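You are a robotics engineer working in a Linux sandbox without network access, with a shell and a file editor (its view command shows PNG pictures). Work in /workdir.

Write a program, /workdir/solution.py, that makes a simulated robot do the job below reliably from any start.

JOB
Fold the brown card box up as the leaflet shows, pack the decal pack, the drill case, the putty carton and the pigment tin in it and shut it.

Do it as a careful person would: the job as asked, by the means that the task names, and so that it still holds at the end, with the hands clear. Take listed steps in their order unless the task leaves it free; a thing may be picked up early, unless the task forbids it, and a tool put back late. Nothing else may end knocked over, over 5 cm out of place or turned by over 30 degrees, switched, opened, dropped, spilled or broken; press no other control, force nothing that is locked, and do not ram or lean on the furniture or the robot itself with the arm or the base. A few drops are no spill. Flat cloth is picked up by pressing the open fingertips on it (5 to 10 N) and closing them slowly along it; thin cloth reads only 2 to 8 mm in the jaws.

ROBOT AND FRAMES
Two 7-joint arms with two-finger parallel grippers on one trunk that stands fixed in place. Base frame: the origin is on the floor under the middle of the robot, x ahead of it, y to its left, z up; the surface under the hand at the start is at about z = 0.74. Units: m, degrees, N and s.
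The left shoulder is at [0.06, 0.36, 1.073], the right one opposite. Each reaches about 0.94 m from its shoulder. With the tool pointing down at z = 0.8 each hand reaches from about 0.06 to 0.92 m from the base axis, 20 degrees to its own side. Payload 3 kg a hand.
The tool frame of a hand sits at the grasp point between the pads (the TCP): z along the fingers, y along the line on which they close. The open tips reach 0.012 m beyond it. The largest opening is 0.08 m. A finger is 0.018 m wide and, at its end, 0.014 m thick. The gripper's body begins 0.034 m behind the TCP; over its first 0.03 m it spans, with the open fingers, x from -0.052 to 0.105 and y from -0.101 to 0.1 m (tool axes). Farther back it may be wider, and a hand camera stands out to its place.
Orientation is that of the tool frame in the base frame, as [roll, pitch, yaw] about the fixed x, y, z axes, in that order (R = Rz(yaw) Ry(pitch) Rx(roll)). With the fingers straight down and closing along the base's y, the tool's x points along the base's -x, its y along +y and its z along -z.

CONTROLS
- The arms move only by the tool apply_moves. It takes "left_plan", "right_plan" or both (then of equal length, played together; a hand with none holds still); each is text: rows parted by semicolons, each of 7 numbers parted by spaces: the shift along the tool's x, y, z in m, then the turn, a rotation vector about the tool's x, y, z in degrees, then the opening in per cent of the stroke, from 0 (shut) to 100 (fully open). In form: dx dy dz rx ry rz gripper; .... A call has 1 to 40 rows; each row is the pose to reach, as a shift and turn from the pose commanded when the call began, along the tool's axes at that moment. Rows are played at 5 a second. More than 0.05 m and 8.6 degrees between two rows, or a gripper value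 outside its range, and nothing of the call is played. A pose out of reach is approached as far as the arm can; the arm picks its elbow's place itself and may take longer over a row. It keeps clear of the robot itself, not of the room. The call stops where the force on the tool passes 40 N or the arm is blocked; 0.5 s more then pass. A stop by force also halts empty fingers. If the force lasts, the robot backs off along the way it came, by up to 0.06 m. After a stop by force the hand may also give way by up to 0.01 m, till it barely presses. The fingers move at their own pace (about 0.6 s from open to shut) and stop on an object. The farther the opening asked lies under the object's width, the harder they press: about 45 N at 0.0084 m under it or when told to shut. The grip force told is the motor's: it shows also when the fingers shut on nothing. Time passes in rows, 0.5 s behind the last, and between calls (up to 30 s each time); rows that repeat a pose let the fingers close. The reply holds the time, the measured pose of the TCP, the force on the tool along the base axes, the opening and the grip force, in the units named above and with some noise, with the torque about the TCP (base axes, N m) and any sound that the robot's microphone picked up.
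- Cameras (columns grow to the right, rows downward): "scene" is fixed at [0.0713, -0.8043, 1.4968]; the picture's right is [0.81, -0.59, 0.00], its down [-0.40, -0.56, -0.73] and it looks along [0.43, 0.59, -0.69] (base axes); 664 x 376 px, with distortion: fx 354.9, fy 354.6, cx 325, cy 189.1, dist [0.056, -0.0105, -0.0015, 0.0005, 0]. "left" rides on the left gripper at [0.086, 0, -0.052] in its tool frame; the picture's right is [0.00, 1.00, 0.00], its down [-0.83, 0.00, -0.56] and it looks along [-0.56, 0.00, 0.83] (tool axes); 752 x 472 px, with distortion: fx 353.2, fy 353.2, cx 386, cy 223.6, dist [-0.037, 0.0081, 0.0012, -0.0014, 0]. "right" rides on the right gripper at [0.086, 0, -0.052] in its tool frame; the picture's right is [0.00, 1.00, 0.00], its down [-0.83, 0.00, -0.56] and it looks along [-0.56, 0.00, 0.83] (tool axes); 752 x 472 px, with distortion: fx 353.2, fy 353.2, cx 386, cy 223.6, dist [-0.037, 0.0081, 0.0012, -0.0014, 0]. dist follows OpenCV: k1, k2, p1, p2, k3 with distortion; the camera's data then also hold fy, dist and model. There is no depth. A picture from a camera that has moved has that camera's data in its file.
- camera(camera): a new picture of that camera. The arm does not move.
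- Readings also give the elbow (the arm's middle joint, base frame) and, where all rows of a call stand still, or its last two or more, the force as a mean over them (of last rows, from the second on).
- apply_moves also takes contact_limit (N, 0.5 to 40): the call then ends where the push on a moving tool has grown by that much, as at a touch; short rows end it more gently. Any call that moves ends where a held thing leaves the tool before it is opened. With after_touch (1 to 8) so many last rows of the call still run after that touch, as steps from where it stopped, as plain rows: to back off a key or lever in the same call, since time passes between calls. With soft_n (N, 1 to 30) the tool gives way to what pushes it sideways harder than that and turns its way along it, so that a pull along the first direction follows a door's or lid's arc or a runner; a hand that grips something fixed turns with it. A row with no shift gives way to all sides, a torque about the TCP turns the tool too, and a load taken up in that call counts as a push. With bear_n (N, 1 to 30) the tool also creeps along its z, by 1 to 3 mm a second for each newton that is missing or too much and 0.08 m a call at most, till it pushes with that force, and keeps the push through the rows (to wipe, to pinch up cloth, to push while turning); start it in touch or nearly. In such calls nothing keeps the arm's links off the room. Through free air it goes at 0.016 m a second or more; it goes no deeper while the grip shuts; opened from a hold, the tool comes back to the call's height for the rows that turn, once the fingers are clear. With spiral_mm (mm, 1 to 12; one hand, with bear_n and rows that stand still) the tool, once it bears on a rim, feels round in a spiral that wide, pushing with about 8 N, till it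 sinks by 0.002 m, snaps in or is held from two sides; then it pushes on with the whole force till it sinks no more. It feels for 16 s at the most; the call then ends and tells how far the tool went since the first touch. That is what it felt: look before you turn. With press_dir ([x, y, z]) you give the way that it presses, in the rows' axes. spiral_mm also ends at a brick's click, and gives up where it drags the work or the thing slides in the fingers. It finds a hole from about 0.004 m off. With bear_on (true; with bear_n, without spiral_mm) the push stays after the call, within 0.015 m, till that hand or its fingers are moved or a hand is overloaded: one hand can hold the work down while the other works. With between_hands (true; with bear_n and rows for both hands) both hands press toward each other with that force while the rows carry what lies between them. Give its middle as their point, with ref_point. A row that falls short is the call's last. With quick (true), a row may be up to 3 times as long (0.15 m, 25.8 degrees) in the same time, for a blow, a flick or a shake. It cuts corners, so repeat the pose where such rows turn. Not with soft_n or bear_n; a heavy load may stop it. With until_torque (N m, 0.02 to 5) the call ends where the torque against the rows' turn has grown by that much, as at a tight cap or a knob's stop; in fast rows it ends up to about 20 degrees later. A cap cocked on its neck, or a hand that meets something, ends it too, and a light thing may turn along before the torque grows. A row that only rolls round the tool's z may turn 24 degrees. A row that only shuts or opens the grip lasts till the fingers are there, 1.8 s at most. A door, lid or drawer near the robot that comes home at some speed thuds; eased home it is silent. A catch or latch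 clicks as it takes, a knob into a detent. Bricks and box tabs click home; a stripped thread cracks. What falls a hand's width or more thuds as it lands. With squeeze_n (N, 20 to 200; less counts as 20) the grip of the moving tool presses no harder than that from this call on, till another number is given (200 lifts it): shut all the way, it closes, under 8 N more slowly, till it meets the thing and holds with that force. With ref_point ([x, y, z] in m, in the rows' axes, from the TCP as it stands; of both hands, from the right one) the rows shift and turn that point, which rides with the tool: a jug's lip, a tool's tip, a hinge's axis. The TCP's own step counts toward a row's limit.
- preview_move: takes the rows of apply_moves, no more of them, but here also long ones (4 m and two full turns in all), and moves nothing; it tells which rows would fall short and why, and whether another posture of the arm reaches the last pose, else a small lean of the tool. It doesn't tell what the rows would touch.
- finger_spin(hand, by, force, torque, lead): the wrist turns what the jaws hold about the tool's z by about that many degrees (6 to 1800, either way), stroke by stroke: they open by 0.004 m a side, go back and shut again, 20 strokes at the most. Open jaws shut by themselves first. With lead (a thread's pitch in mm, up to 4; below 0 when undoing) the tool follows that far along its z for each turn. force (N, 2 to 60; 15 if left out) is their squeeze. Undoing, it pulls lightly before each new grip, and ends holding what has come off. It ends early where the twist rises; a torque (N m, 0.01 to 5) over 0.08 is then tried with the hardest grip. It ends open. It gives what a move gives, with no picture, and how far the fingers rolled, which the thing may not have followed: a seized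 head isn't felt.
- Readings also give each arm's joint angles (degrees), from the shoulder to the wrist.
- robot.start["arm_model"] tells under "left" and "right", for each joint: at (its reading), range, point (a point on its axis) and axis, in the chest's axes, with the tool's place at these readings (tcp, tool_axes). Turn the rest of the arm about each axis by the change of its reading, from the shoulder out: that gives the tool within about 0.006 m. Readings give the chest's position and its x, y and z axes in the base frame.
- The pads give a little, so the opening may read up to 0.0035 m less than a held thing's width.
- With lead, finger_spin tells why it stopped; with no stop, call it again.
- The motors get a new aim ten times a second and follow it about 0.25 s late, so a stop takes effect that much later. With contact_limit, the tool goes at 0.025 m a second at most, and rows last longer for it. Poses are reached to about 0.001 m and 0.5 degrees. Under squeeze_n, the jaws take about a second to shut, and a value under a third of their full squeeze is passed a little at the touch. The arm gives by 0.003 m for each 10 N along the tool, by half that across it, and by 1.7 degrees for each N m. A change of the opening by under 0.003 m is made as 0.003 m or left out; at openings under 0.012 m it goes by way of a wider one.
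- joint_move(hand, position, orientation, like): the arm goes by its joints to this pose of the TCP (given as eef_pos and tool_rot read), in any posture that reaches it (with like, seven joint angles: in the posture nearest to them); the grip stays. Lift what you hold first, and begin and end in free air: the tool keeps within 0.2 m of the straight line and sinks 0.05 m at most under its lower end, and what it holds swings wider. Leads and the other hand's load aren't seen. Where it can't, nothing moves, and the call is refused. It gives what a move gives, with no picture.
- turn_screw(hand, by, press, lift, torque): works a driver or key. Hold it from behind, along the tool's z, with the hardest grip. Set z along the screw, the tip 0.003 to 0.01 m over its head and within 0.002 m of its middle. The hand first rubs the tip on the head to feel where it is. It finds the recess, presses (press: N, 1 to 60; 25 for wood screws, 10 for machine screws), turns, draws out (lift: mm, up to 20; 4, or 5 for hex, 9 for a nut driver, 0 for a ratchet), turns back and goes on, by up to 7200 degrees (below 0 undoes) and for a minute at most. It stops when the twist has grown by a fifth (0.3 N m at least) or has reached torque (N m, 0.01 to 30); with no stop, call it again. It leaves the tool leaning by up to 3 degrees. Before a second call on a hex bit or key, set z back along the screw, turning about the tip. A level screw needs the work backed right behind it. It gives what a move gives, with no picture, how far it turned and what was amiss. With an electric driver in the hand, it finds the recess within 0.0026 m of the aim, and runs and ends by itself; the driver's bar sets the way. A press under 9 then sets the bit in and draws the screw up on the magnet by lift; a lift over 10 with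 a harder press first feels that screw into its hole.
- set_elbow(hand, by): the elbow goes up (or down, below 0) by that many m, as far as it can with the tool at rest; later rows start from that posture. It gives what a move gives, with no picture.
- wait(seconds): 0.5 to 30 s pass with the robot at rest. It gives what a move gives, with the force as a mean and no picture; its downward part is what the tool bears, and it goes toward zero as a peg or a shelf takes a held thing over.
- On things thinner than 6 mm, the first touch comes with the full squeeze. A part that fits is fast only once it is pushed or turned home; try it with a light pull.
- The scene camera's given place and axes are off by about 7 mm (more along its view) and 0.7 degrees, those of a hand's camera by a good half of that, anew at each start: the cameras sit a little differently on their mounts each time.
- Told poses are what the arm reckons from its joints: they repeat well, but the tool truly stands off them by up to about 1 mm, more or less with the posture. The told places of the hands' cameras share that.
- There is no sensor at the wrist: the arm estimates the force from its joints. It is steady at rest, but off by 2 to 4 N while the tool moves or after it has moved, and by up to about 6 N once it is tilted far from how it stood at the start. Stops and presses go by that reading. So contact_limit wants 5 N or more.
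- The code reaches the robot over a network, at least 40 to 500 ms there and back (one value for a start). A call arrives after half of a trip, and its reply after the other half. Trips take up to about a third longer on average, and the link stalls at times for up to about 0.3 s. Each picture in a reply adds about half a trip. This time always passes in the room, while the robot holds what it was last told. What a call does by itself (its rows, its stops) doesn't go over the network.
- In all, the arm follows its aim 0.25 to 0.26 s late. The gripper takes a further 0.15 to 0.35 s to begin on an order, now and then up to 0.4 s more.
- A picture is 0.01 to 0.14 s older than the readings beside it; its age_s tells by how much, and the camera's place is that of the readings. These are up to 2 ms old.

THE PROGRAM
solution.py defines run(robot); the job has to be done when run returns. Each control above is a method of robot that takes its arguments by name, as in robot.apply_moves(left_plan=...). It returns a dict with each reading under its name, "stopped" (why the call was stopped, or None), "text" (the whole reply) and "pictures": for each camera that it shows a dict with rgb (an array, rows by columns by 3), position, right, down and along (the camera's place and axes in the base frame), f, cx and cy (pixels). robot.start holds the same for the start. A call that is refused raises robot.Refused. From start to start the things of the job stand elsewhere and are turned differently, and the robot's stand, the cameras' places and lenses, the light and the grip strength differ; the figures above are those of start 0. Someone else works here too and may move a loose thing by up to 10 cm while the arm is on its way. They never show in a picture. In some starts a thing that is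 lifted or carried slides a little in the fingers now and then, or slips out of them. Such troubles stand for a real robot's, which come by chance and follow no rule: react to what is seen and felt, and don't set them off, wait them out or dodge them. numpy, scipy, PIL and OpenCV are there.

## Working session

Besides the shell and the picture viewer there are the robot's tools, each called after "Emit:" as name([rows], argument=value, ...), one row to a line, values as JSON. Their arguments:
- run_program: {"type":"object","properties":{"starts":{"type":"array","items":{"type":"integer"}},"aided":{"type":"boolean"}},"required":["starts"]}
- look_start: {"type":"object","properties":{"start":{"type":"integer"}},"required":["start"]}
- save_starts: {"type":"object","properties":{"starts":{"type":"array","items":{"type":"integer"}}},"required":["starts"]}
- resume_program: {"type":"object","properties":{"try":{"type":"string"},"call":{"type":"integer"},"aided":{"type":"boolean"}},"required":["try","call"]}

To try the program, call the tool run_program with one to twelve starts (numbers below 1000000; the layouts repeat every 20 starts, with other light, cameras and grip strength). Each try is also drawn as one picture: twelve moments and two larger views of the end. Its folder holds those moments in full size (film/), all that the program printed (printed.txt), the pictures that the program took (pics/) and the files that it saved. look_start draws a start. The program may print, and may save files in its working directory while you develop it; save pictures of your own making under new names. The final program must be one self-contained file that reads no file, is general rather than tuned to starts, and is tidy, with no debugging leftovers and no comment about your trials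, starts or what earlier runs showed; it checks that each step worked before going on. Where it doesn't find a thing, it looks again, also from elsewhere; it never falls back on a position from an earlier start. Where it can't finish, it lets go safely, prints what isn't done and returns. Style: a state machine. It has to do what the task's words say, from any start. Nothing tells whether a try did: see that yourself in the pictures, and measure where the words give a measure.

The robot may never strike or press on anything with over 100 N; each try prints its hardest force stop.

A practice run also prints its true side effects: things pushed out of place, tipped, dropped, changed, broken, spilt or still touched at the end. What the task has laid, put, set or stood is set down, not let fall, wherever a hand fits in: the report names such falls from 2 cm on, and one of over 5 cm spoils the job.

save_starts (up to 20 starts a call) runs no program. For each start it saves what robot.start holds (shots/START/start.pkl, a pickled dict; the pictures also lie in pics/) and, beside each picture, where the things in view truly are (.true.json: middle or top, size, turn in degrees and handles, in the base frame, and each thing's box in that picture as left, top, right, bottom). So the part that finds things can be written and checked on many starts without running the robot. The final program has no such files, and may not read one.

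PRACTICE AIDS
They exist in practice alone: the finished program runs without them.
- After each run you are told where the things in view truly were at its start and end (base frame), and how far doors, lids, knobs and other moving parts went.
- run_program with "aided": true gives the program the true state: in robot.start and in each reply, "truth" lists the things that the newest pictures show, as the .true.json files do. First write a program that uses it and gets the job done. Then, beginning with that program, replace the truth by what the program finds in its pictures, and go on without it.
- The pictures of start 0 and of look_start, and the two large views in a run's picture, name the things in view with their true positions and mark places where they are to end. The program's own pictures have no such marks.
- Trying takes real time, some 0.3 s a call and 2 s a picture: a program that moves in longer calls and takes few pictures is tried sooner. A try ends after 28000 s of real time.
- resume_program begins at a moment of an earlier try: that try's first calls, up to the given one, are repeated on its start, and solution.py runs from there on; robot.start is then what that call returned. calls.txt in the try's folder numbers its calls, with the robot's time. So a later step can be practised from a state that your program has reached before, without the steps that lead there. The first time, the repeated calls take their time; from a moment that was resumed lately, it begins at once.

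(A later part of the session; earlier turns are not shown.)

```bash
cd /workdir && ls && cat lib.py && cat kin.py && cat vis.py && cat sheet.py
```

```text
e1.py
e2.py
e3.py
e4.py
e5.py
kin.py
layouts.pkl
lib.py
map.py
mk.sh
pics
runs
sheet.py
shots
solution.py
start0
v
vis.py
import numpy as np, pickle, json, cv2
from scipy.spatial.transform import Rotation as Rot
np.set_printoptions(precision=4, suppress=True, linewidth=160)
CAM = np.array([0.086, 0, -0.052])
RC = Rot.from_matrix(np.array([[0,1,0],[-0.827,0,-0.562],[-0.562,0,0.827]]).T).as_matrix()
def unit(v):
    v=np.asarray(v,float); return v/np.linalg.norm(v)
def rot(axis,deg): return Rot.from_rotvec(unit(axis)*np.radians(deg)).as_matrix()
def look(c, t, right):
    a = unit(np.array(t)-np.array(c))
    x = np.array(right,float); x = unit(x-a*(x@a))
    R = np.stack([x, np.cross(a,x), a],1) @ RC.T
    return np.array(c)-R@CAM, R
def frame(z,x):
    z=unit(z); x=np.array(x,float); x=unit(x-z*(x@z)); return np.stack([x,np.cross(z,x),z],1)
class Rig:
    def __init__(s, robot):
        s.robot=robot; s.r=robot.start; s.cmd={}; s.g={}; s.T={}; s.pics=[]
        for h in ('left','right'):
            s.cmd[h]=s.pose(h); s.g[h]=min(100,s.r[h+'_finger_gap']/0.0008)
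            if s.g[h]<3: s.g[h]=0
        s.note(s.r)
    def note(s,r):
        s.seen=[]
        if 'left_eef_pos' in r: s.r=r
        for t in r.get('truth',[]): 
            n=t['name'].replace('brown card box ','')
            s.T[n]=t; s.seen.append(n)
    def pose(s,h):
        return np.array(s.r[h+'_eef_pos']), Rot.from_euler('xyz', s.r[h+'_tool_rot'], degrees=True).as_matrix()
    def force(s,h): return np.array(s.r[h+'_ft_force'])
    def sync(s,h): s.cmd[h]=s.pose(h)
    def dense(s,h,way,step,turn):
        p0,R0=s.cmd[h]; g0=s.g[h]; out=[]
        for w in way:
            p,R=w[0],w[1]; g=w[2] if len(w)>2 and w[2] is not None else g0
            v=Rot.from_matrix(R0.T@R).as_rotvec()
            n=int(max(np.linalg.norm(p-p0)/step,np.degrees(np.linalg.norm(v))/turn)-1e-6)+1
            for k in range(1,n+1): out.append((p0+(p-p0)*k/n,R0@Rot.from_rotvec(v*k/n).as_matrix(),g))
            p0,R0,g0=p,R,g
        return out
    def go(s, step=0.035, turn=7.5, sync=False, opts={}, **ways):
        rows={h:s.dense(h,w,step,turn) for h,w in ways.items()}
        n=max(len(v) for v in rows.values())
        for h in rows: rows[h]+= [rows[h][-1]]*(n-len(rows[h]))
        for i in range(0,n,40):
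            a={}
            for h in rows:
                p0,R0=s.cmd[h]
                a[h+'_plan']=';'.join('%.5f %.5f %.5f %.3f %.3f %.3f %.1f'%(*(R0.T@(p-p0)),*Rot.from_matrix(R0.T@R).as_rotvec(degrees=True),g) for p,R,g in rows[h][i:i+40])
            r=s.robot.apply_moves(**a,**opts); s.note(r)
            for h in rows:
                l=rows[h][i:i+40][-1]; s.cmd[h]=l[:2]; s.g[h]=l[2]
            extra=[l for l in r['text'].split('\n') if not l.startswith(('time_s','left_','right_','chest','left joints','right joints'))]
            short=[l for l in extra if 'out of reach' in l]
            extra=[l for l in extra if 'changed by as much' not in l and 'stops so far' not in l]
            if extra: print('   >>',[l[:230] for l in extra])
            if r['stopped'] or short:
                for h in rows: s.sync(h)
                return r['stopped'] or short[0]
        for h in rows:
            e=np.linalg.norm(s.pose(h)[0]-s.cmd[h][0])
            if e>0.02: print('   off',h,s.pose(h)[0]-s.cmd[h][0], s.r[h+'_joint angles'])
            if sync: s.sync(h)
    def cam(s,c):
        r=s.robot.camera(camera=c); s.note(r); p=dict(r['pictures'][c]); p['cam']=c
        p['state']={k:v for k,v in s.r.items() if k not in('pictures','text')}; p['truth']=r.get('truth')
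        s.pics.append(p); return p
    def save(s): pickle.dump(s.pics,open('views.pkl','wb'))
    def ang(s): return {n:s.T[n]['now'] for n in s.seen if 'now' in s.T[n]}
class Box:
    def __init__(s,c,yaw):
        s.o=np.array([c[0],c[1],0.74]); s.R=rot((0,0,1),yaw)
    def P(s,x,y,z): return s.o+s.R@np.array([x,y,z])/1000
    def L(s,p): return s.R.T@(np.array(p)-s.o)*1000
    def at(s,pt,R,off=(0,0,12),g=None):
        Rw=s.R@R
        return (s.P(*pt)-Rw@np.array(off)/1000,Rw,g)

def lean(dirn,deg,x):
    d=np.array([dirn[0],dirn[1],0.]); a=np.radians(deg)
    return frame(-d*np.sin(a)+np.array([0,0,-np.cos(a)]),x)
def cs(a): return np.cos(np.radians(a)),np.sin(np.radians(a))
def mkst(g,B):
    def st(tag,hs=('right','left')):
        b=g.T['brown card box']; o=tag
        for h in hs:
            p,R=g.pose(h); o+=' %s %s F%s'%(h[0],B.L(p+R@[0,0,0.012]).round(1),(B.R.T@g.force(h)).round(1))
        print(o,{k.replace('right','R').replace('left','L'):v for k,v in g.ang().items() if abs(v)>0.4},B.L(b['centre']).round(0),b['yaw'],b['tilt'] or '')
    return st
import numpy as np
from scipy.spatial.transform import Rotation as Rot
A=[0,0,0,0.0825,-0.0825,0,0.088]; D=[0.333,0,0.316,0,0.384,0,0]; AL=np.radians([0,-90,90,90,-90,90,90])
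LO=np.array([-164,-99,-164,6,-164,-33,-209.]); HI=np.array([164,99,164,174,164,179,119.])
def std(h,r):
    s=1 if h=='right' else -1
    return np.radians([s*r[0],r[1],s*r[2],-r[3],s*r[4],180-r[5],s*r[6]+45])
SG={h:np.array([s,1,s,-1,s,-1,s]) for h,s in(('right',1),('left',-1))}
def frames(h,r):
    q=std(h,r); T=np.eye(4); T[:3,3]=(0.06,-0.36 if h=='right' else 0.36,0.74); out=[]
    for i in range(7):
        c,s,ca,sa=np.cos(q[i]),np.sin(q[i]),np.cos(AL[i]),np.sin(AL[i])
        T=T@np.array([[c,-s,0,A[i]],[s*ca,c*ca,-sa,-sa*D[i]],[s*sa,c*sa,ca,ca*D[i]],[0,0,0,1]]); out.append(T)
    c=s=np.sqrt(.5)
    out.append(T@np.array([[-c,-s,0,0],[s,-c,0,0],[0,0,1,0.207],[0,0,0,1]]))
    return out
def fk(h,r):
    T=frames(h,r)[-1]; return T[:3,3],T[:3,:3]
def logm(R):
    w=np.array([R[2,1]-R[1,2],R[0,2]-R[2,0],R[1,0]-R[0,1]])/2; s=np.linalg.norm(w); c=(np.trace(R)-1)/2
    if s<1e-9: return w
    return w*np.arctan2(s,c)/s
REST=np.array([0,0,0,110,0,70,-45.])
def ik(h,p,R,r0,it=40,pull=0.15):
    r=np.array(r0,float)
    for k in range(it):
        F=frames(h,r); T=F[-1]
        e=np.r_[p-T[:3,3],0.3*logm(R@T[:3,:3].T)]
        if k>3 and np.linalg.norm(e)<1e-4: break
        Z=np.array([f[:3,2] for f in F[:7]]); O=np.array([f[:3,3] for f in F[:7]])
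        J=np.vstack([np.cross(Z,T[:3,3]-O).T,0.3*Z.T])*SG[h]
        u=(2*r-LO-HI)/(HI-LO)
        grad=-pull*(u**7*3+0.1*np.radians(r-REST)*np.array([0,0,1,0,1,0,0])) if k<it-15 else np.zeros(7)
        free=np.ones(7)
        for _ in range(3):
            Jf=J*free; Ji=Jf.T@np.linalg.inv(Jf@Jf.T+1e-5*np.eye(6))
            dq=Ji@e+free*(grad-Ji@(Jf@grad))
            bad=((r>=HI-1e-6)&(dq>0))|((r<=LO+1e-6)&(dq<0))
            if not bad.any(): break
            free[bad]=0
        m=np.abs(dq).max()
        if m>0.25: dq*=0.25/m
        r=np.clip(r+np.degrees(dq),LO,HI)
    p1,R1=fk(h,r)
    return r,np.linalg.norm(np.r_[p-p1,0.3*logm(R@R1.T)])
def seg(a,b,r,n): return [(*(np.array(a)+(np.array(b)-np.array(a))*t),r) for t in np.linspace(0,1,n)]
LINK={2:seg((0,0,-.22),(0,0,-.07),.06,4)+[(0.0825,0.04,0,.06)],3:seg((0,0,-.05),(0,0,.05),.06,3)+seg((-.0825,.03,0),(-.0825,.1,0),.058,2),
      4:seg((0,0,-.26),(0,0,-.2),.058,2)+seg((0,.05,-.19),(0,.08,-.13),.04,2)+seg((0,.085,-.10),(0,.085,-.03),.03,3)+[(0,.075,0,.054)],
      5:seg((0,0,-.0),(0,0,.012),.046,2)+[(0.044,0,0,.046)]+seg((.088,-.02,0),(.088,.04,0),.044,3),
      6:seg((0,0,.05),(0,0,.075),.044,2)}
def hand(gap=0.):
    s=[]
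    for z in(-.054,-.075,-.093): s+=seg((0,-.081,z),(0,.081,z),.021,10)
    s+=[(-.038,0,-.056,.017),(-.038,0,-.068,.017),(.091,0,-.063,.019)]+seg((.03,0,-.09),(.075,0,-.072),.008,4)
    s+=[(0,-.07,-.135,.022),(0,-.05,-.14,.024),(0,.07,-.115,.012)]
    for q in(-1,1): s+=[(0,q*(gap/2+.007),.004,.009),(0,q*(gap/2+.011),-.008,.009),(0,q*(gap/2+.016),-.022,.011)]
    return s
def spheres(h,r,gap=0.):
    F=frames(h,r); out=[]; tag=[]
    for i,s in list(LINK.items())+[(7,hand(gap))]:
        s=np.array(s); out.append(np.c_[s[:,:3]@F[i][:3,:3].T+F[i][:3,3],s[:,3]]); tag+=[(i,k) for k in range(len(s))]
    return np.vstack(out),tag
def clearance(rl,rr,gl=0,gr=0):
    a,ta=spheres('left',rl,gl); b,tb=spheres('right',rr,gr)
    d=np.linalg.norm(a[:,None,:3]-b[None,:,:3],axis=2)-a[:,3,None]-b[None,:,3]
    i,j=np.unravel_index(d.argmin(),d.shape); return d[i,j],ta[i],tb[j]
import numpy as np, cv2
def project(pic, P):
    P=np.asarray(P,float)
    d=P-pic['position']
    x=d@pic['right']; y=d@pic['down']; z=d@pic['along']
    z=np.where(z<1e-3,np.nan,z)
    a=x/z; b=y/z
    k1,k2,p1,p2,k3=pic['dist']
    r2=a*a+b*b
    s=1+k1*r2+k2*r2*r2+k3*r2**3
    u=a*s+2*p1*a*b+p2*(r2+2*a*a); v=b*s+p1*(r2+2*b*b)+2*p2*a*b
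    u=np.where(r2<2.5,u,np.nan)
    return np.stack([pic['f']*u+pic['cx'], pic['fy']*v+pic['cy']],-1)
def rect(pic, c, yaw, x0,x1,y0,y1, res, z):
    xs=np.arange(x0,x1,res); ys=np.arange(y0,y1,res)
    X,Y=np.meshgrid(xs,ys,indexing='ij')   # rows: box x, cols: box y
    ca,sa=np.cos(np.radians(yaw)),np.sin(np.radians(yaw))
    P=np.stack([c[0]+ca*X-sa*Y,c[1]+sa*X+ca*Y,np.full_like(X,z)],-1)
    uv=np.nan_to_num(project(pic,P),nan=-99).astype(np.float32)
    return cv2.remap(pic['rgb'],uv[...,0],uv[...,1],cv2.INTER_CUBIC)
import sys,glob,pickle,cv2,numpy as np
d=sorted(glob.glob('runs/%03d_*'%int(sys.argv[1])))[0]
v=pickle.load(open(d+'/views.pkl','rb'))
idx=[int(a) for a in sys.argv[2].split(',')] if len(sys.argv)>2 and sys.argv[2]!='a' else list(range(len(v)))
sc=float(sys.argv[3]) if len(sys.argv)>3 else 0.66
n=max(1,int(1510//(752*sc))); ims=[]
for i in idx:
    im=cv2.resize(v[i]['rgb'][...,::-1],(int(752*sc),int(472*sc)),interpolation=cv2.INTER_AREA if sc<1 else cv2.INTER_CUBIC)
    cv2.putText(im,'%d %s %s'%(i%len(v),v[i]['cam'],v[i].get('tag','')),(4,16),0,.5,(0,255,255),1); ims.append(im)
n=min(n,len(ims))
while len(ims)%n: ims.append(ims[0]*0)
cv2.imwrite('v/a.png',np.vstack([np.hstack(ims[i:i+n]) for i in range(0,len(ims),n)]))
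```

```bash
cd /workdir && cat e3.py e4.py e5.py; ls runs shots/13 shots/13/pics; cat shots/13/pics/*scene*.true.json | head -c 3000
```

```text
def run(robot):
    g=Rig(robot); t=g.T['brown card box']; B=Box(t['centre'],t['yaw']); st=mkst(g,B)
    RL=lean(unit((-0.4,-1)),40,(0.4,1,0)); RR=frame((0,0,-1),(1,0,0))
    Y=20
    g.go(left=[B.at((-70,Y,120),RL,g=0)],right=[B.at((160,Y,200),RR,g=0)],sync=True)
    g.go(left=[B.at((-70,Y,8),RL,(-9,0,12))],right=[B.at((160,Y,28),RR)],sync=True)
    g.cam('right')
    g.go(left=[B.at((-70,Y,-11),RL,(-9,0,12))],step=0.0015)
    def trial(name,R,off,grip,z0,pre):
        sx=B.L(g.T['brown card box']['centre'])[0]
        g.go(right=[B.at((152+sx,Y,30),R,off,grip),B.at((152+sx,Y,6),R,off)]); g.go(right=[B.at((150+sx,Y,z0),R,off)],step=0.0012)
        f0=B.R.T@g.force('right')
        arc=lambda a: B.at((91.5+sx+53*cs(a)[0]-pre,Y,z0+53*cs(a)[1]),R,off)
        def s():
            p,Rm=g.pose('right'); return '%s a%.1f F%s b%d;'%(B.L(p+Rm@np.array(off)/1000).round(1)[[0,2]],g.T['right side']['now'],(B.R.T@g.force('right')-f0).round(1)[[0,2]],round(B.L(g.T['brown card box']['centre'])[0]))
        o=name+' '+s()
        g.go(right=[arc(0)],step=0.002); o+=s()
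        for a in (4,8,12,16,22,30):
            g.go(right=[arc(a)],step=0.0015); o+=s()
            if g.T['right side']['now']<a/3: break
        g.go(right=[B.at((170+sx,Y,30),R,off)],step=0.005); a=g.T['right side']['now']; o+=' rest %.1f'%a
        print(o)
        return a>5
    RP=lean((1,0),2.5,(0,1,0))
    if not trial('pad',RP,(0,-40 if RP[0,1]<0 else 40,12),100,1.0,12):
      if not trial('outer+8',lean((-1,0),8,(0,1,0)),(0,-14,12),0,0.6,12):
        trial('side+15',lean((-1,0),15,(1,0,0)),(-9,0,12),0,0.6,12)
    g.cam('right')
    g.save()
def run(robot):
    g=Rig(robot); B=Box((0.534,-0.108),-175.5); 
    g.cam('right'); st=mkst(g,B)
    RR=frame((0,0,-1),(1,0,0)); Y=60; off=(-9,0,12)
    def pt(a):
        c,s=cs(a)
        if a<=90: return B.at((91.5+53*c+1.5*s,Y,min(42,53*s-14)),RR,off)
        return B.at((91.5+42*c+1.5*s,Y,1.5+42*s-1.5*c),RR,off)
    g.go(right=[B.at((150,Y,30),RR,off),B.at((150,Y,7),RR,off)],step=0.005)
    cur=25
    for a,w in ((137,0),(137,0),(137,5),(137,10),(137,20),(137,40),(137,90)):
        g.go(right=[pt(b) for b in range(cur,a,8)]+[pt(a)],step=0.008)
        for k in range(0,w,30): g.note(robot.wait(seconds=min(30,w-k)))
        st('push %d'%w,['right'])
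        cur=55
        g.go(right=[pt(b) for b in range(a,cur,-8)]+[pt(cur)],step=0.008); a=g.T['right side']['now']
        print('    rel',a)
    g.note(robot.wait(seconds=30)); print(g.T['right side']['now'])
    g.save()
def run(robot):
    g=Rig(robot); rng=np.random.default_rng(1); out=[]
    for k in range(22):
        def Rr(s):
            yaw=rng.choice([0,0,45,90,135,-50])+rng.uniform(-15,15)
            c,sn=cs(yaw); return lean((rng.uniform(-.5,.5),s),rng.choice([0,10,25,40]),(-c,s*sn,0))
        Rl,R=Rr(1),Rr(-1)
        x=rng.uniform(0.42,0.52); d=rng.uniform(-0.06,0.06); dz=rng.uniform(-0.03,0.03)
        g.go(left=[(np.array([x,0.16,0.92]),Rl,0)],right=[(np.array([x+d,-0.26,0.92+dz]),R,0)],sync=True)
        g.go(left=[(np.array([x,-0.03,0.92]),Rl,0)],sync=True)
        s=g.go(right=[(np.array([x+d,-0.03,0.92+dz]),R,0)],step=0.01)
        out.append((s,g.r['left_joint angles'],g.r['right_joint angles']))
        p,R=g.pose('right'); g.go(right=[(p+[0,-0.08,0],R)],sync=True)
    pickle.dump(out,open('probe.pkl','wb'))
runs:
002_start0
003_start0
004_start0
005_start13
006_start13
007_start13
008_start13
009_start13
010_start13
011_start13
012_start13
013_start13
014_start18

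shots/13:
pics
start.pkl

shots/13/pics:
000_left.json
000_left.png
000_left.true.json
000_right.json
000_right.png
000_right.true.json
000_scene.json
000_scene.png
000_scene.true.json
{"time_s": 0.0, "things": [{"name": "brown card box", "centre": [0.528, -0.108, 0.741], "size": [0.183, 0.143, 0.003], "yaw": -176.0, "tilt": 0, "foot_top_z": [0.74, 0.743], "box": [271, 168, 385, 253]}, {"name": "decal pack", "centre": [0.511, 0.215, 0.756], "size": [0.066, 0.04, 0.016], "yaw": -90.0, "tilt": 0, "foot_top_z": [0.748, 0.764], "box": [228, 111, 257, 135]}, {"name": "brown card box inside", "top": [0.528, -0.11, 0.743], "size": [0.156, 0.106], "yaw": -176.0}, {"name": "drill case", "centre": [0.451, 0.171, 0.756], "size": [0.058, 0.036, 0.017], "yaw": -81.0, "tilt": 0, "foot_top_z": [0.748, 0.765], "box": [214, 131, 243, 155]}, {"name": "putty carton", "centre": [0.58, 0.21, 0.757], "size": [0.082, 0.026, 0.018], "yaw": -83.0, "tilt": 0, "foot_top_z": [0.748, 0.766], "box": [254, 101, 284, 126]}, {"name": "pigment tin", "centre": [0.391, 0.232, 0.757], "size": [0.039, 0.039, 0.018], "yaw": -86.0, "tilt": 0, "foot_top_z": [0.748, 0.766], "box": [183, 130, 201, 147]}, {"name": "supplies board", "centre": [0.488, 0.204, 0.744], "size": [0.16, 0.26, 0.008], "yaw": -86.0, "tilt": 0, "foot_top_z": [0.74, 0.748], "box": [170, 95, 302, 177]}, {"name": "brown card box left side", "centre": [0.646, -0.099, 0.741], "moves": "turns", "axis": [0.08, -1.0, 0.0], "pivot": [0.619, -0.101, 0.741], "now": -0.0, "shut_open": [90.0, 0.0], "box": [340, 158, 403, 204]}, {"name": "box leaflet", "centre": [0.838, -0.03, 0.873], "size": [0.42, 0.193, 0.265], "yaw": -86.0, "tilt": 0, "foot_top_z": [0.74, 1.005], "box": [327, 19, 544, 199]}, {"name": "brown card box left back ear", "centre": [0.653, -0.196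, 0.741], "handles": [[0.645, -0.219, 0.741]], "moves": "turns", "axis": [-1.0, -0.08, 0.0], "pivot": [0.652, -0.167, 0.741], "now": 0.0, "shut_open": [90.0, 0.0], "box": [386, 193, 420, 221]}, {"name": "brown card box back wall", "centre": [0.536, -0.206, 0.741], "moves": "turns", "axis": [-1.0, -0.08, 0.0], "pivot": [0.534, -0.179, 0.741], "now": -0.0, "shut_open": [90.0, 0.0], "box": [315, 205, 404, 271]}, {"name": "brown card box left front ear", "centre": [0.638, -0.001, 0.741], "handles": [[0.626, 0.02, 0.741]], "moves": "turns", "axis": [1.0, 0.08, 0.0], "pivot": [0.641, -0.031, 0.741], "now": -0.0, "shut_open": [90.0, 0.0], "box": [323, 147, 357, 168]}, {"name": "brown card box left lid wing", "centre": [0.65, -0.293, 0.741], "handles": [[0.668, -0.305, 0.741]], "moves": "turns", "axis": [0.08, -1.0, 0.0], "pivot": [0.63, -0.292, 0.741], "now": 0.0, "shut_open": [90.0, 0.0], "box": [406, 221, 462, 262]}, {"name": "brown card box inner wall", "centre": [0.516, 0.049, 0.741], "handles": [[0.514, 0.067, 0.741]], "moves": "turns", "axis": [1.0, 0.08, 0.0], "pivot": [0.518, 0.023, 0.741], "now": -0.0, "shut_open": [90.0, 0.0], "box": [243, 143, 321, 191]}, {"name": "brown card box front wall", "centre": [0.52, -0.01, 0.741], "moves": "turns", "axis": [1.0, 0.08, 0.0], "pivot": [0.522, -0.037, 0.741], "now": -0.0, "shut_open": [90.0, 0.0], "box": [255, 15
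```

View /workdir/start0/pics/000_scene.png

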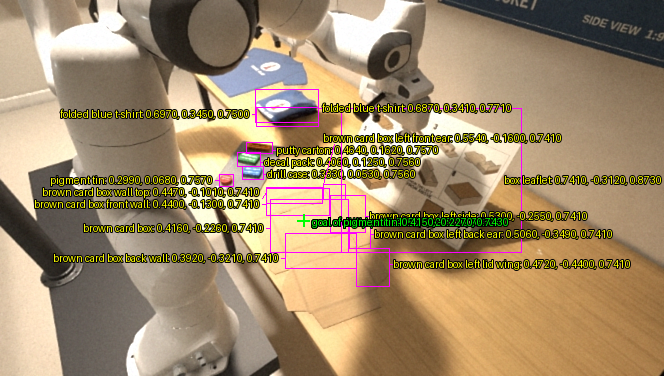

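```bash
cd /workdir && ls pics v runs/002_start0 runs/002_start0/pics runs/003_start0/pics; python3 -c "
import json
for t in json.load(open('shots/13/pics/000_scene.true.json'))['things']: print({k:v for k,v in t.items() if k!='box'})
"; cat map.py
```

```text
pics:

runs/002_start0:
calls.txt
film
film.png
pics
printed.txt
solution.py
views.pkl

runs/002_start0/pics:
000_left.json
000_left.png
000_right.json
000_right.png
000_scene.json
000_scene.png
002_right.json
002_right.png
004_right.json
004_right.png
007_right.json
007_right.png
009_right.json
009_right.png
012_right.json
012_right.png
014_right.json
014_right.png

runs/003_start0/pics:
000_left.json
000_left.png
000_right.json
000_right.png
000_scene.json
000_scene.png
004_left.json
004_left.png
006_left.json
006_left.png
009_left.json
009_left.png

v:
a.png
b.png
c.png
r4.png
r5.png
scenes0.png
scenes12.png
scenes16.png
scenes4.png
scenes8.png
{'name': 'brown card box', 'centre': [0.528, -0.108, 0.741], 'size': [0.183, 0.143, 0.003], 'yaw': -176.0, 'tilt': 0, 'foot_top_z': [0.74, 0.743]}
{'name': 'decal pack', 'centre': [0.511, 0.215, 0.756], 'size': [0.066, 0.04, 0.016], 'yaw': -90.0, 'tilt': 0, 'foot_top_z': [0.748, 0.764]}
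{'name': 'brown card box inside', 'top': [0.528, -0.11, 0.743], 'size': [0.156, 0.106], 'yaw': -176.0}
{'name': 'drill case', 'centre': [0.451, 0.171, 0.756], 'size': [0.058, 0.036, 0.017], 'yaw': -81.0, 'tilt': 0, 'foot_top_z': [0.748, 0.765]}
{'name': 'putty carton', 'centre': [0.58, 0.21, 0.757], 'size': [0.082, 0.026, 0.018], 'yaw': -83.0, 'tilt': 0, 'foot_top_z': [0.748, 0.766]}
{'name': 'pigment tin', 'centre': [0.391, 0.232, 0.757], 'size': [0.039, 0.039, 0.018], 'yaw': -86.0, 'tilt': 0, 'foot_top_z': [0.748, 0.766]}
{'name': 'supplies board', 'centre': [0.488, 0.204, 0.744], 'size': [0.16, 0.26, 0.008], 'yaw': -86.0, 'tilt': 0, 'foot_top_z': [0.74, 0.748]}
{'name': 'brown card box left side', 'centre': [0.646, -0.099, 0.741], 'moves': 'turns', 'axis': [0.08, -1.0, 0.0], 'pivot': [0.619, -0.101, 0.741], 'now': -0.0, 'shut_open': [90.0, 0.0]}
{'name': 'box leaflet', 'centre': [0.838, -0.03, 0.873], 'size': [0.42, 0.193, 0.265], 'yaw': -86.0, 'tilt': 0, 'foot_top_z': [0.74, 1.005]}
{'name': 'brown card box left back ear', 'centre': [0.653, -0.196, 0.741], 'handles': [[0.645, -0.219, 0.741]], 'moves': 'turns', 'axis': [-1.0, -0.08, 0.0], 'pivot': [0.652, -0.167, 0.741], 'now': 0.0, 'shut_open': [90.0, 0.0]}
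{'name': 'brown card box back wall', 'centre': [0.536, -0.206, 0.741], 'moves': 'turns', 'axis': [-1.0, -0.08, 0.0], 'pivot': [0.534, -0.179, 0.741], 'now': -0.0, 'shut_open': [90.0, 0.0]}
{'name': 'brown card box left front ear', 'centre': [0.638, -0.001, 0.741], 'handles': [[0.626, 0.02, 0.741]], 'moves': 'turns', 'axis': [1.0, 0.08, 0.0], 'pivot': [0.641, -0.031, 0.741], 'now': -0.0, 'shut_open': [90.0, 0.0]}
{'name': 'brown card box left lid wing', 'centre': [0.65, -0.293, 0.741], 'handles': [[0.668, -0.305, 0.741]], 'moves': 'turns', 'axis': [0.08, -1.0, 0.0], 'pivot': [0.63, -0.292, 0.741], 'now': 0.0, 'shut_open': [90.0, 0.0]}
{'name': 'brown card box inner wall', 'centre': [0.516, 0.049, 0.741], 'handles': [[0.514, 0.067, 0.741]], 'moves': 'turns', 'axis': [1.0, 0.08, 0.0], 'pivot': [0.518, 0.023, 0.741], 'now': -0.0, 'shut_open': [90.0, 0.0]}
{'name': 'brown card box front wall', 'centre': [0.52, -0.01, 0.741], 'moves': 'turns', 'axis': [1.0, 0.08, 0.0], 'pivot': [0.522, -0.037, 0.741], 'now': -0.0, 'shut_open': [90.0, 0.0]}
{'name': 'brown card box lid', 'centre': [0.543, -0.299, 0.741], 'moves': 'turns', 'axis': [-1.0, -0.08, 0.0], 'pivot': [0.538, -0.232, 0.741], 'now': 0.0, 'shut_open': [90.0, 0.0]}
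import json,numpy as np,cv2,pickle
from vis import project
ims=[]; L={}
for s in range(20):
    T={}
    for c in('scene','left','right'):
        for t in json.load(open(f'shots/{s}/pics/000_{c}.true.json'))['things']: T[t['name']]=t
    L[s]=T
    d=pickle.load(open(f'shots/{s}/start.pkl','rb'))
    res=0.004
    X,Y=np.meshgrid(np.arange(1.05,0.05,-res),np.arange(0.55,-0.85,-res),indexing='ij')
    uv=np.nan_to_num(project(d['pictures']['scene'],np.stack([X,Y,0*X+.74],-1)),nan=-9).astype(np.float32)
    im=cv2.remap(d['pictures']['scene']['rgb'],uv[...,0],uv[...,1],1)[...,::-1].copy()
    px=lambda p:(int((0.55-p[1])/res),int((1.05-p[0])/res))
    def poly(t,pts,col):
        a=np.radians(t['yaw']); R=np.array([[np.cos(a),-np.sin(a)],[np.sin(a),np.cos(a)]])
        cv2.polylines(im,[np.array([px(R@p+t['centre'][:2]) for p in pts])],True,col,1)
    for n in('box leaflet','supplies board'):
        if n in T:
            a,b=np.array(T[n]['size'][:2])/2; poly(T[n],[(a,b),(-a,b),(-a,-b),(a,-b)],(255,0,0))
    h=[(86,-185),(86,-127),(144,-127),(144,127),(87,127),(132,185),(132,236),(87,252),(70,302)]
    poly(T['brown card box'],np.array(h+[(-x,y) for x,y in h[::-1]])/1000,(0,0,255))
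    for y in(.36,-.36): cv2.circle(im,px((.06,y)),int(.3/res),(0,255,0),1)
    cv2.putText(im,str(s),(5,20),0,.7,(0,255,255),2); ims.append(im)
    print(s,T['brown card box']['centre'],T['brown card box']['yaw'],T.get('box leaflet',{}).get('centre'),T.get('box leaflet',{}).get('yaw'))
pickle.dump(L,open('layouts.pkl','wb'))
cv2.imwrite('v/a.png',np.vstack([np.hstack(ims[i:i+4]) for i in range(0,20,4)]))
```

```bash
cd /workdir && python3 sheet.py 3 a 1.0 && python3 map.py | tail -20; python3 sheet.py 3 a 1.0
```

```text
0 [0.416, -0.226, 0.741] 166.0 [0.741, -0.312, 0.873] -81.0
1 [0.464, -0.259, 0.741] -153.0 None None
2 [0.481, -0.178, 0.741] 160.0 [0.815, -0.153, 0.873] -90.0
3 [0.437, -0.297, 0.741] -8.0 [0.8, -0.192, 0.873] -82.0
4 [0.448, -0.187, 0.741] 165.0 [0.779, -0.271, 0.873] -77.0
5 [0.502, -0.159, 0.741] 161.0 [0.792, -0.078, 0.873] -74.0
6 [0.51, -0.171, 0.741] -178.0 [0.82, -0.217, 0.873] -81.0
7 [0.478, -0.149, 0.741] -168.0 None None
8 [0.523, -0.211, 0.741] -160.0 [0.831, -0.121, 0.873] -77.0
9 [0.402, -0.03, 0.741] -156.0 [0.745, -0.15, 0.873] -99.0
10 [0.436, -0.179, 0.741] -178.0 [0.872, -0.152, 0.873] -97.0
11 [0.358, -0.06, 0.741] -176.0 None None
12 [0.593, -0.223, 0.741] 163.0 None None
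13 [0.528, -0.108, 0.741] -176.0 [0.838, -0.03, 0.873] -86.0
14 [0.549, -0.284, 0.741] -169.0 None None
15 [0.457, -0.275, 0.741] 172.0 None None
16 [0.445, -0.175, 0.741] 152.0 None None
17 [0.479, -0.196, 0.741] -170.0 [0.778, -0.129, 0.873] -101.0
18 [0.689, -0.217, 0.741] 145.0 None None
19 [0.419, -0.207, 0.741] 166.0 None None
```

View /workdir/v/a.png

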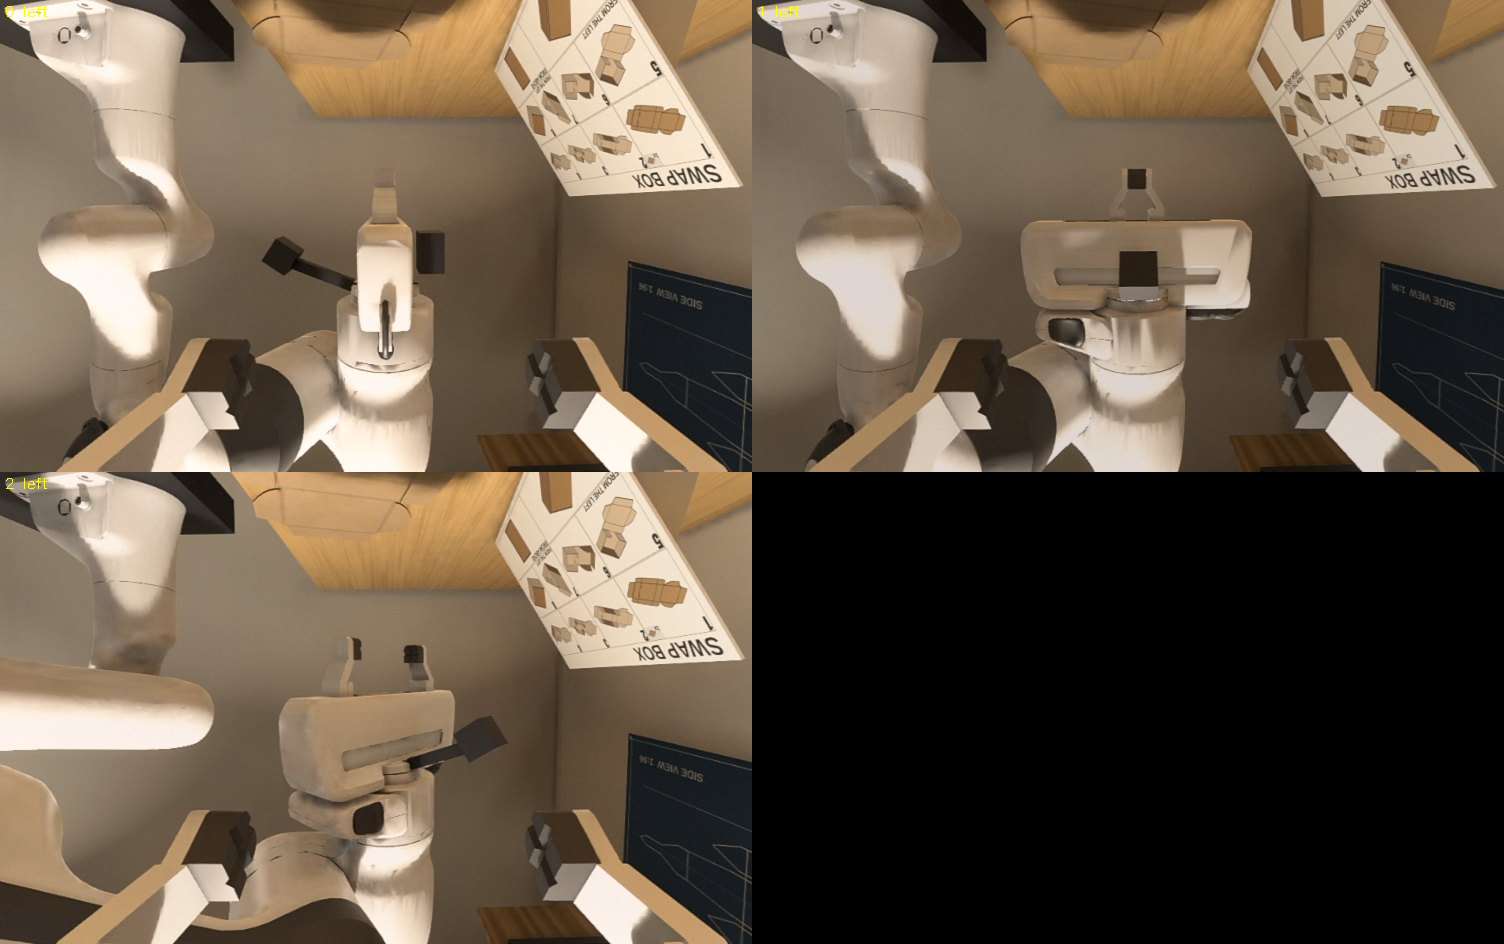

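```bash
cd /workdir && python3 sheet.py 2 a 0.66
```

```text
Traceback (most recent call last):
  File "/workdir/sheet.py", line 8, in <module>
    im=cv2.resize(v[i]['rgb'][...,::-1],(int(752*sc),int(472*sc)),interpolation=cv2.INTER_AREA if sc<1 else cv2.INTER_CUBIC)
                  ~~~~^^^^^^^
KeyError: 'rgb'
```

View /workdir/v/a.png

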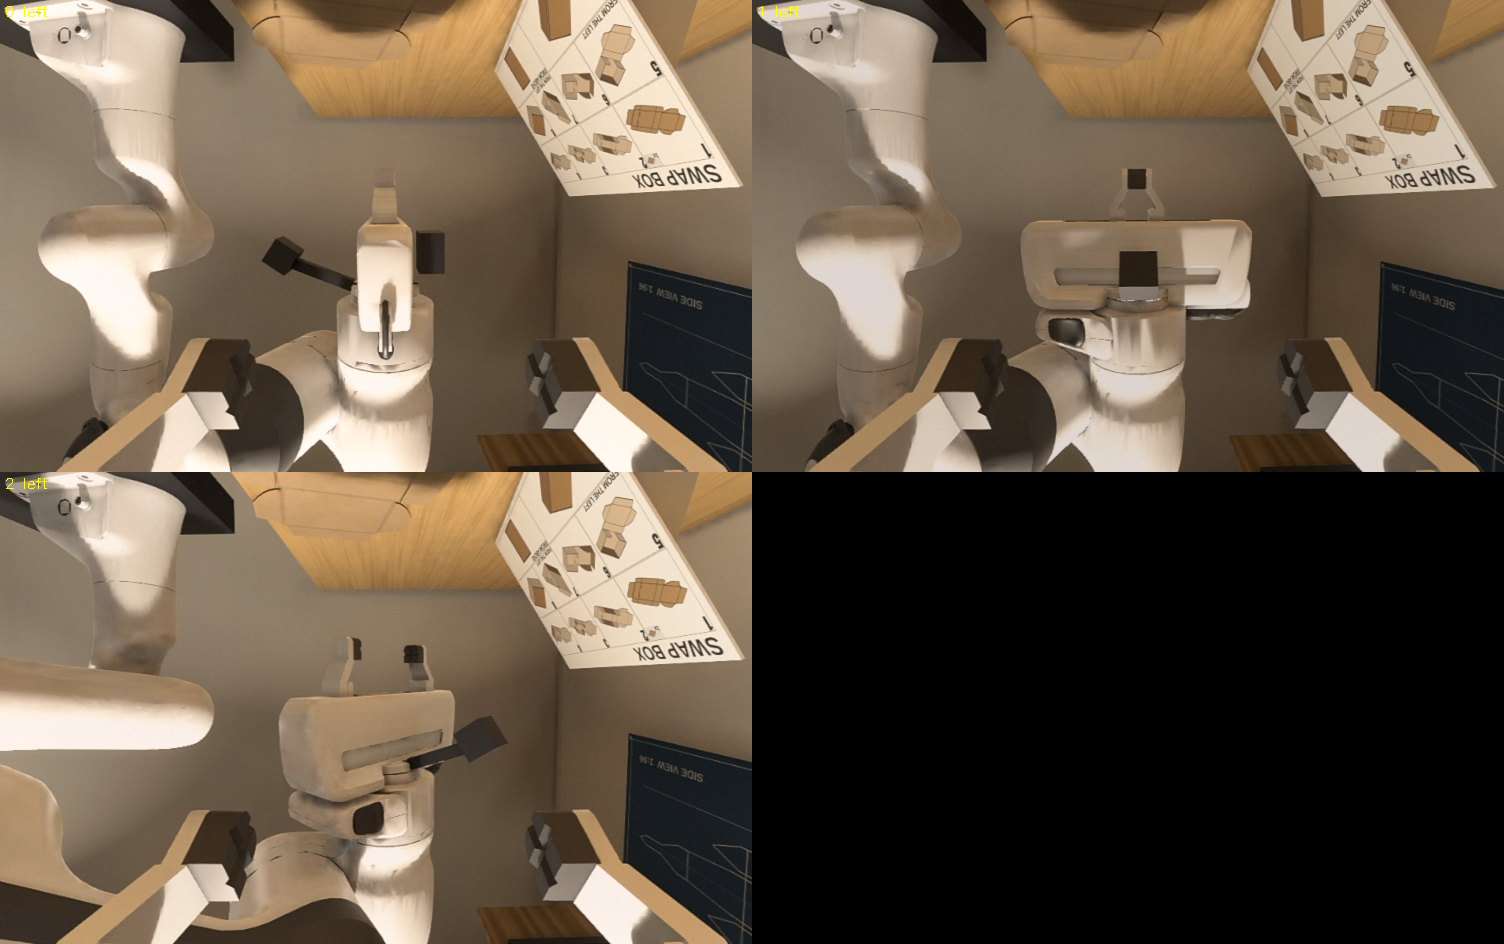

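```bash
cd /workdir && python3 -c "
import cv2,numpy as np
ims=[cv2.imread('runs/002_start0/pics/%03d_right.png'%i) for i in (2,4,7,9,12,14)]
cv2.imwrite('v/a.png',np.vstack([np.hstack(ims[i:i+2]) for i in (0,2,4)]))"
```

```text
(no output)
```

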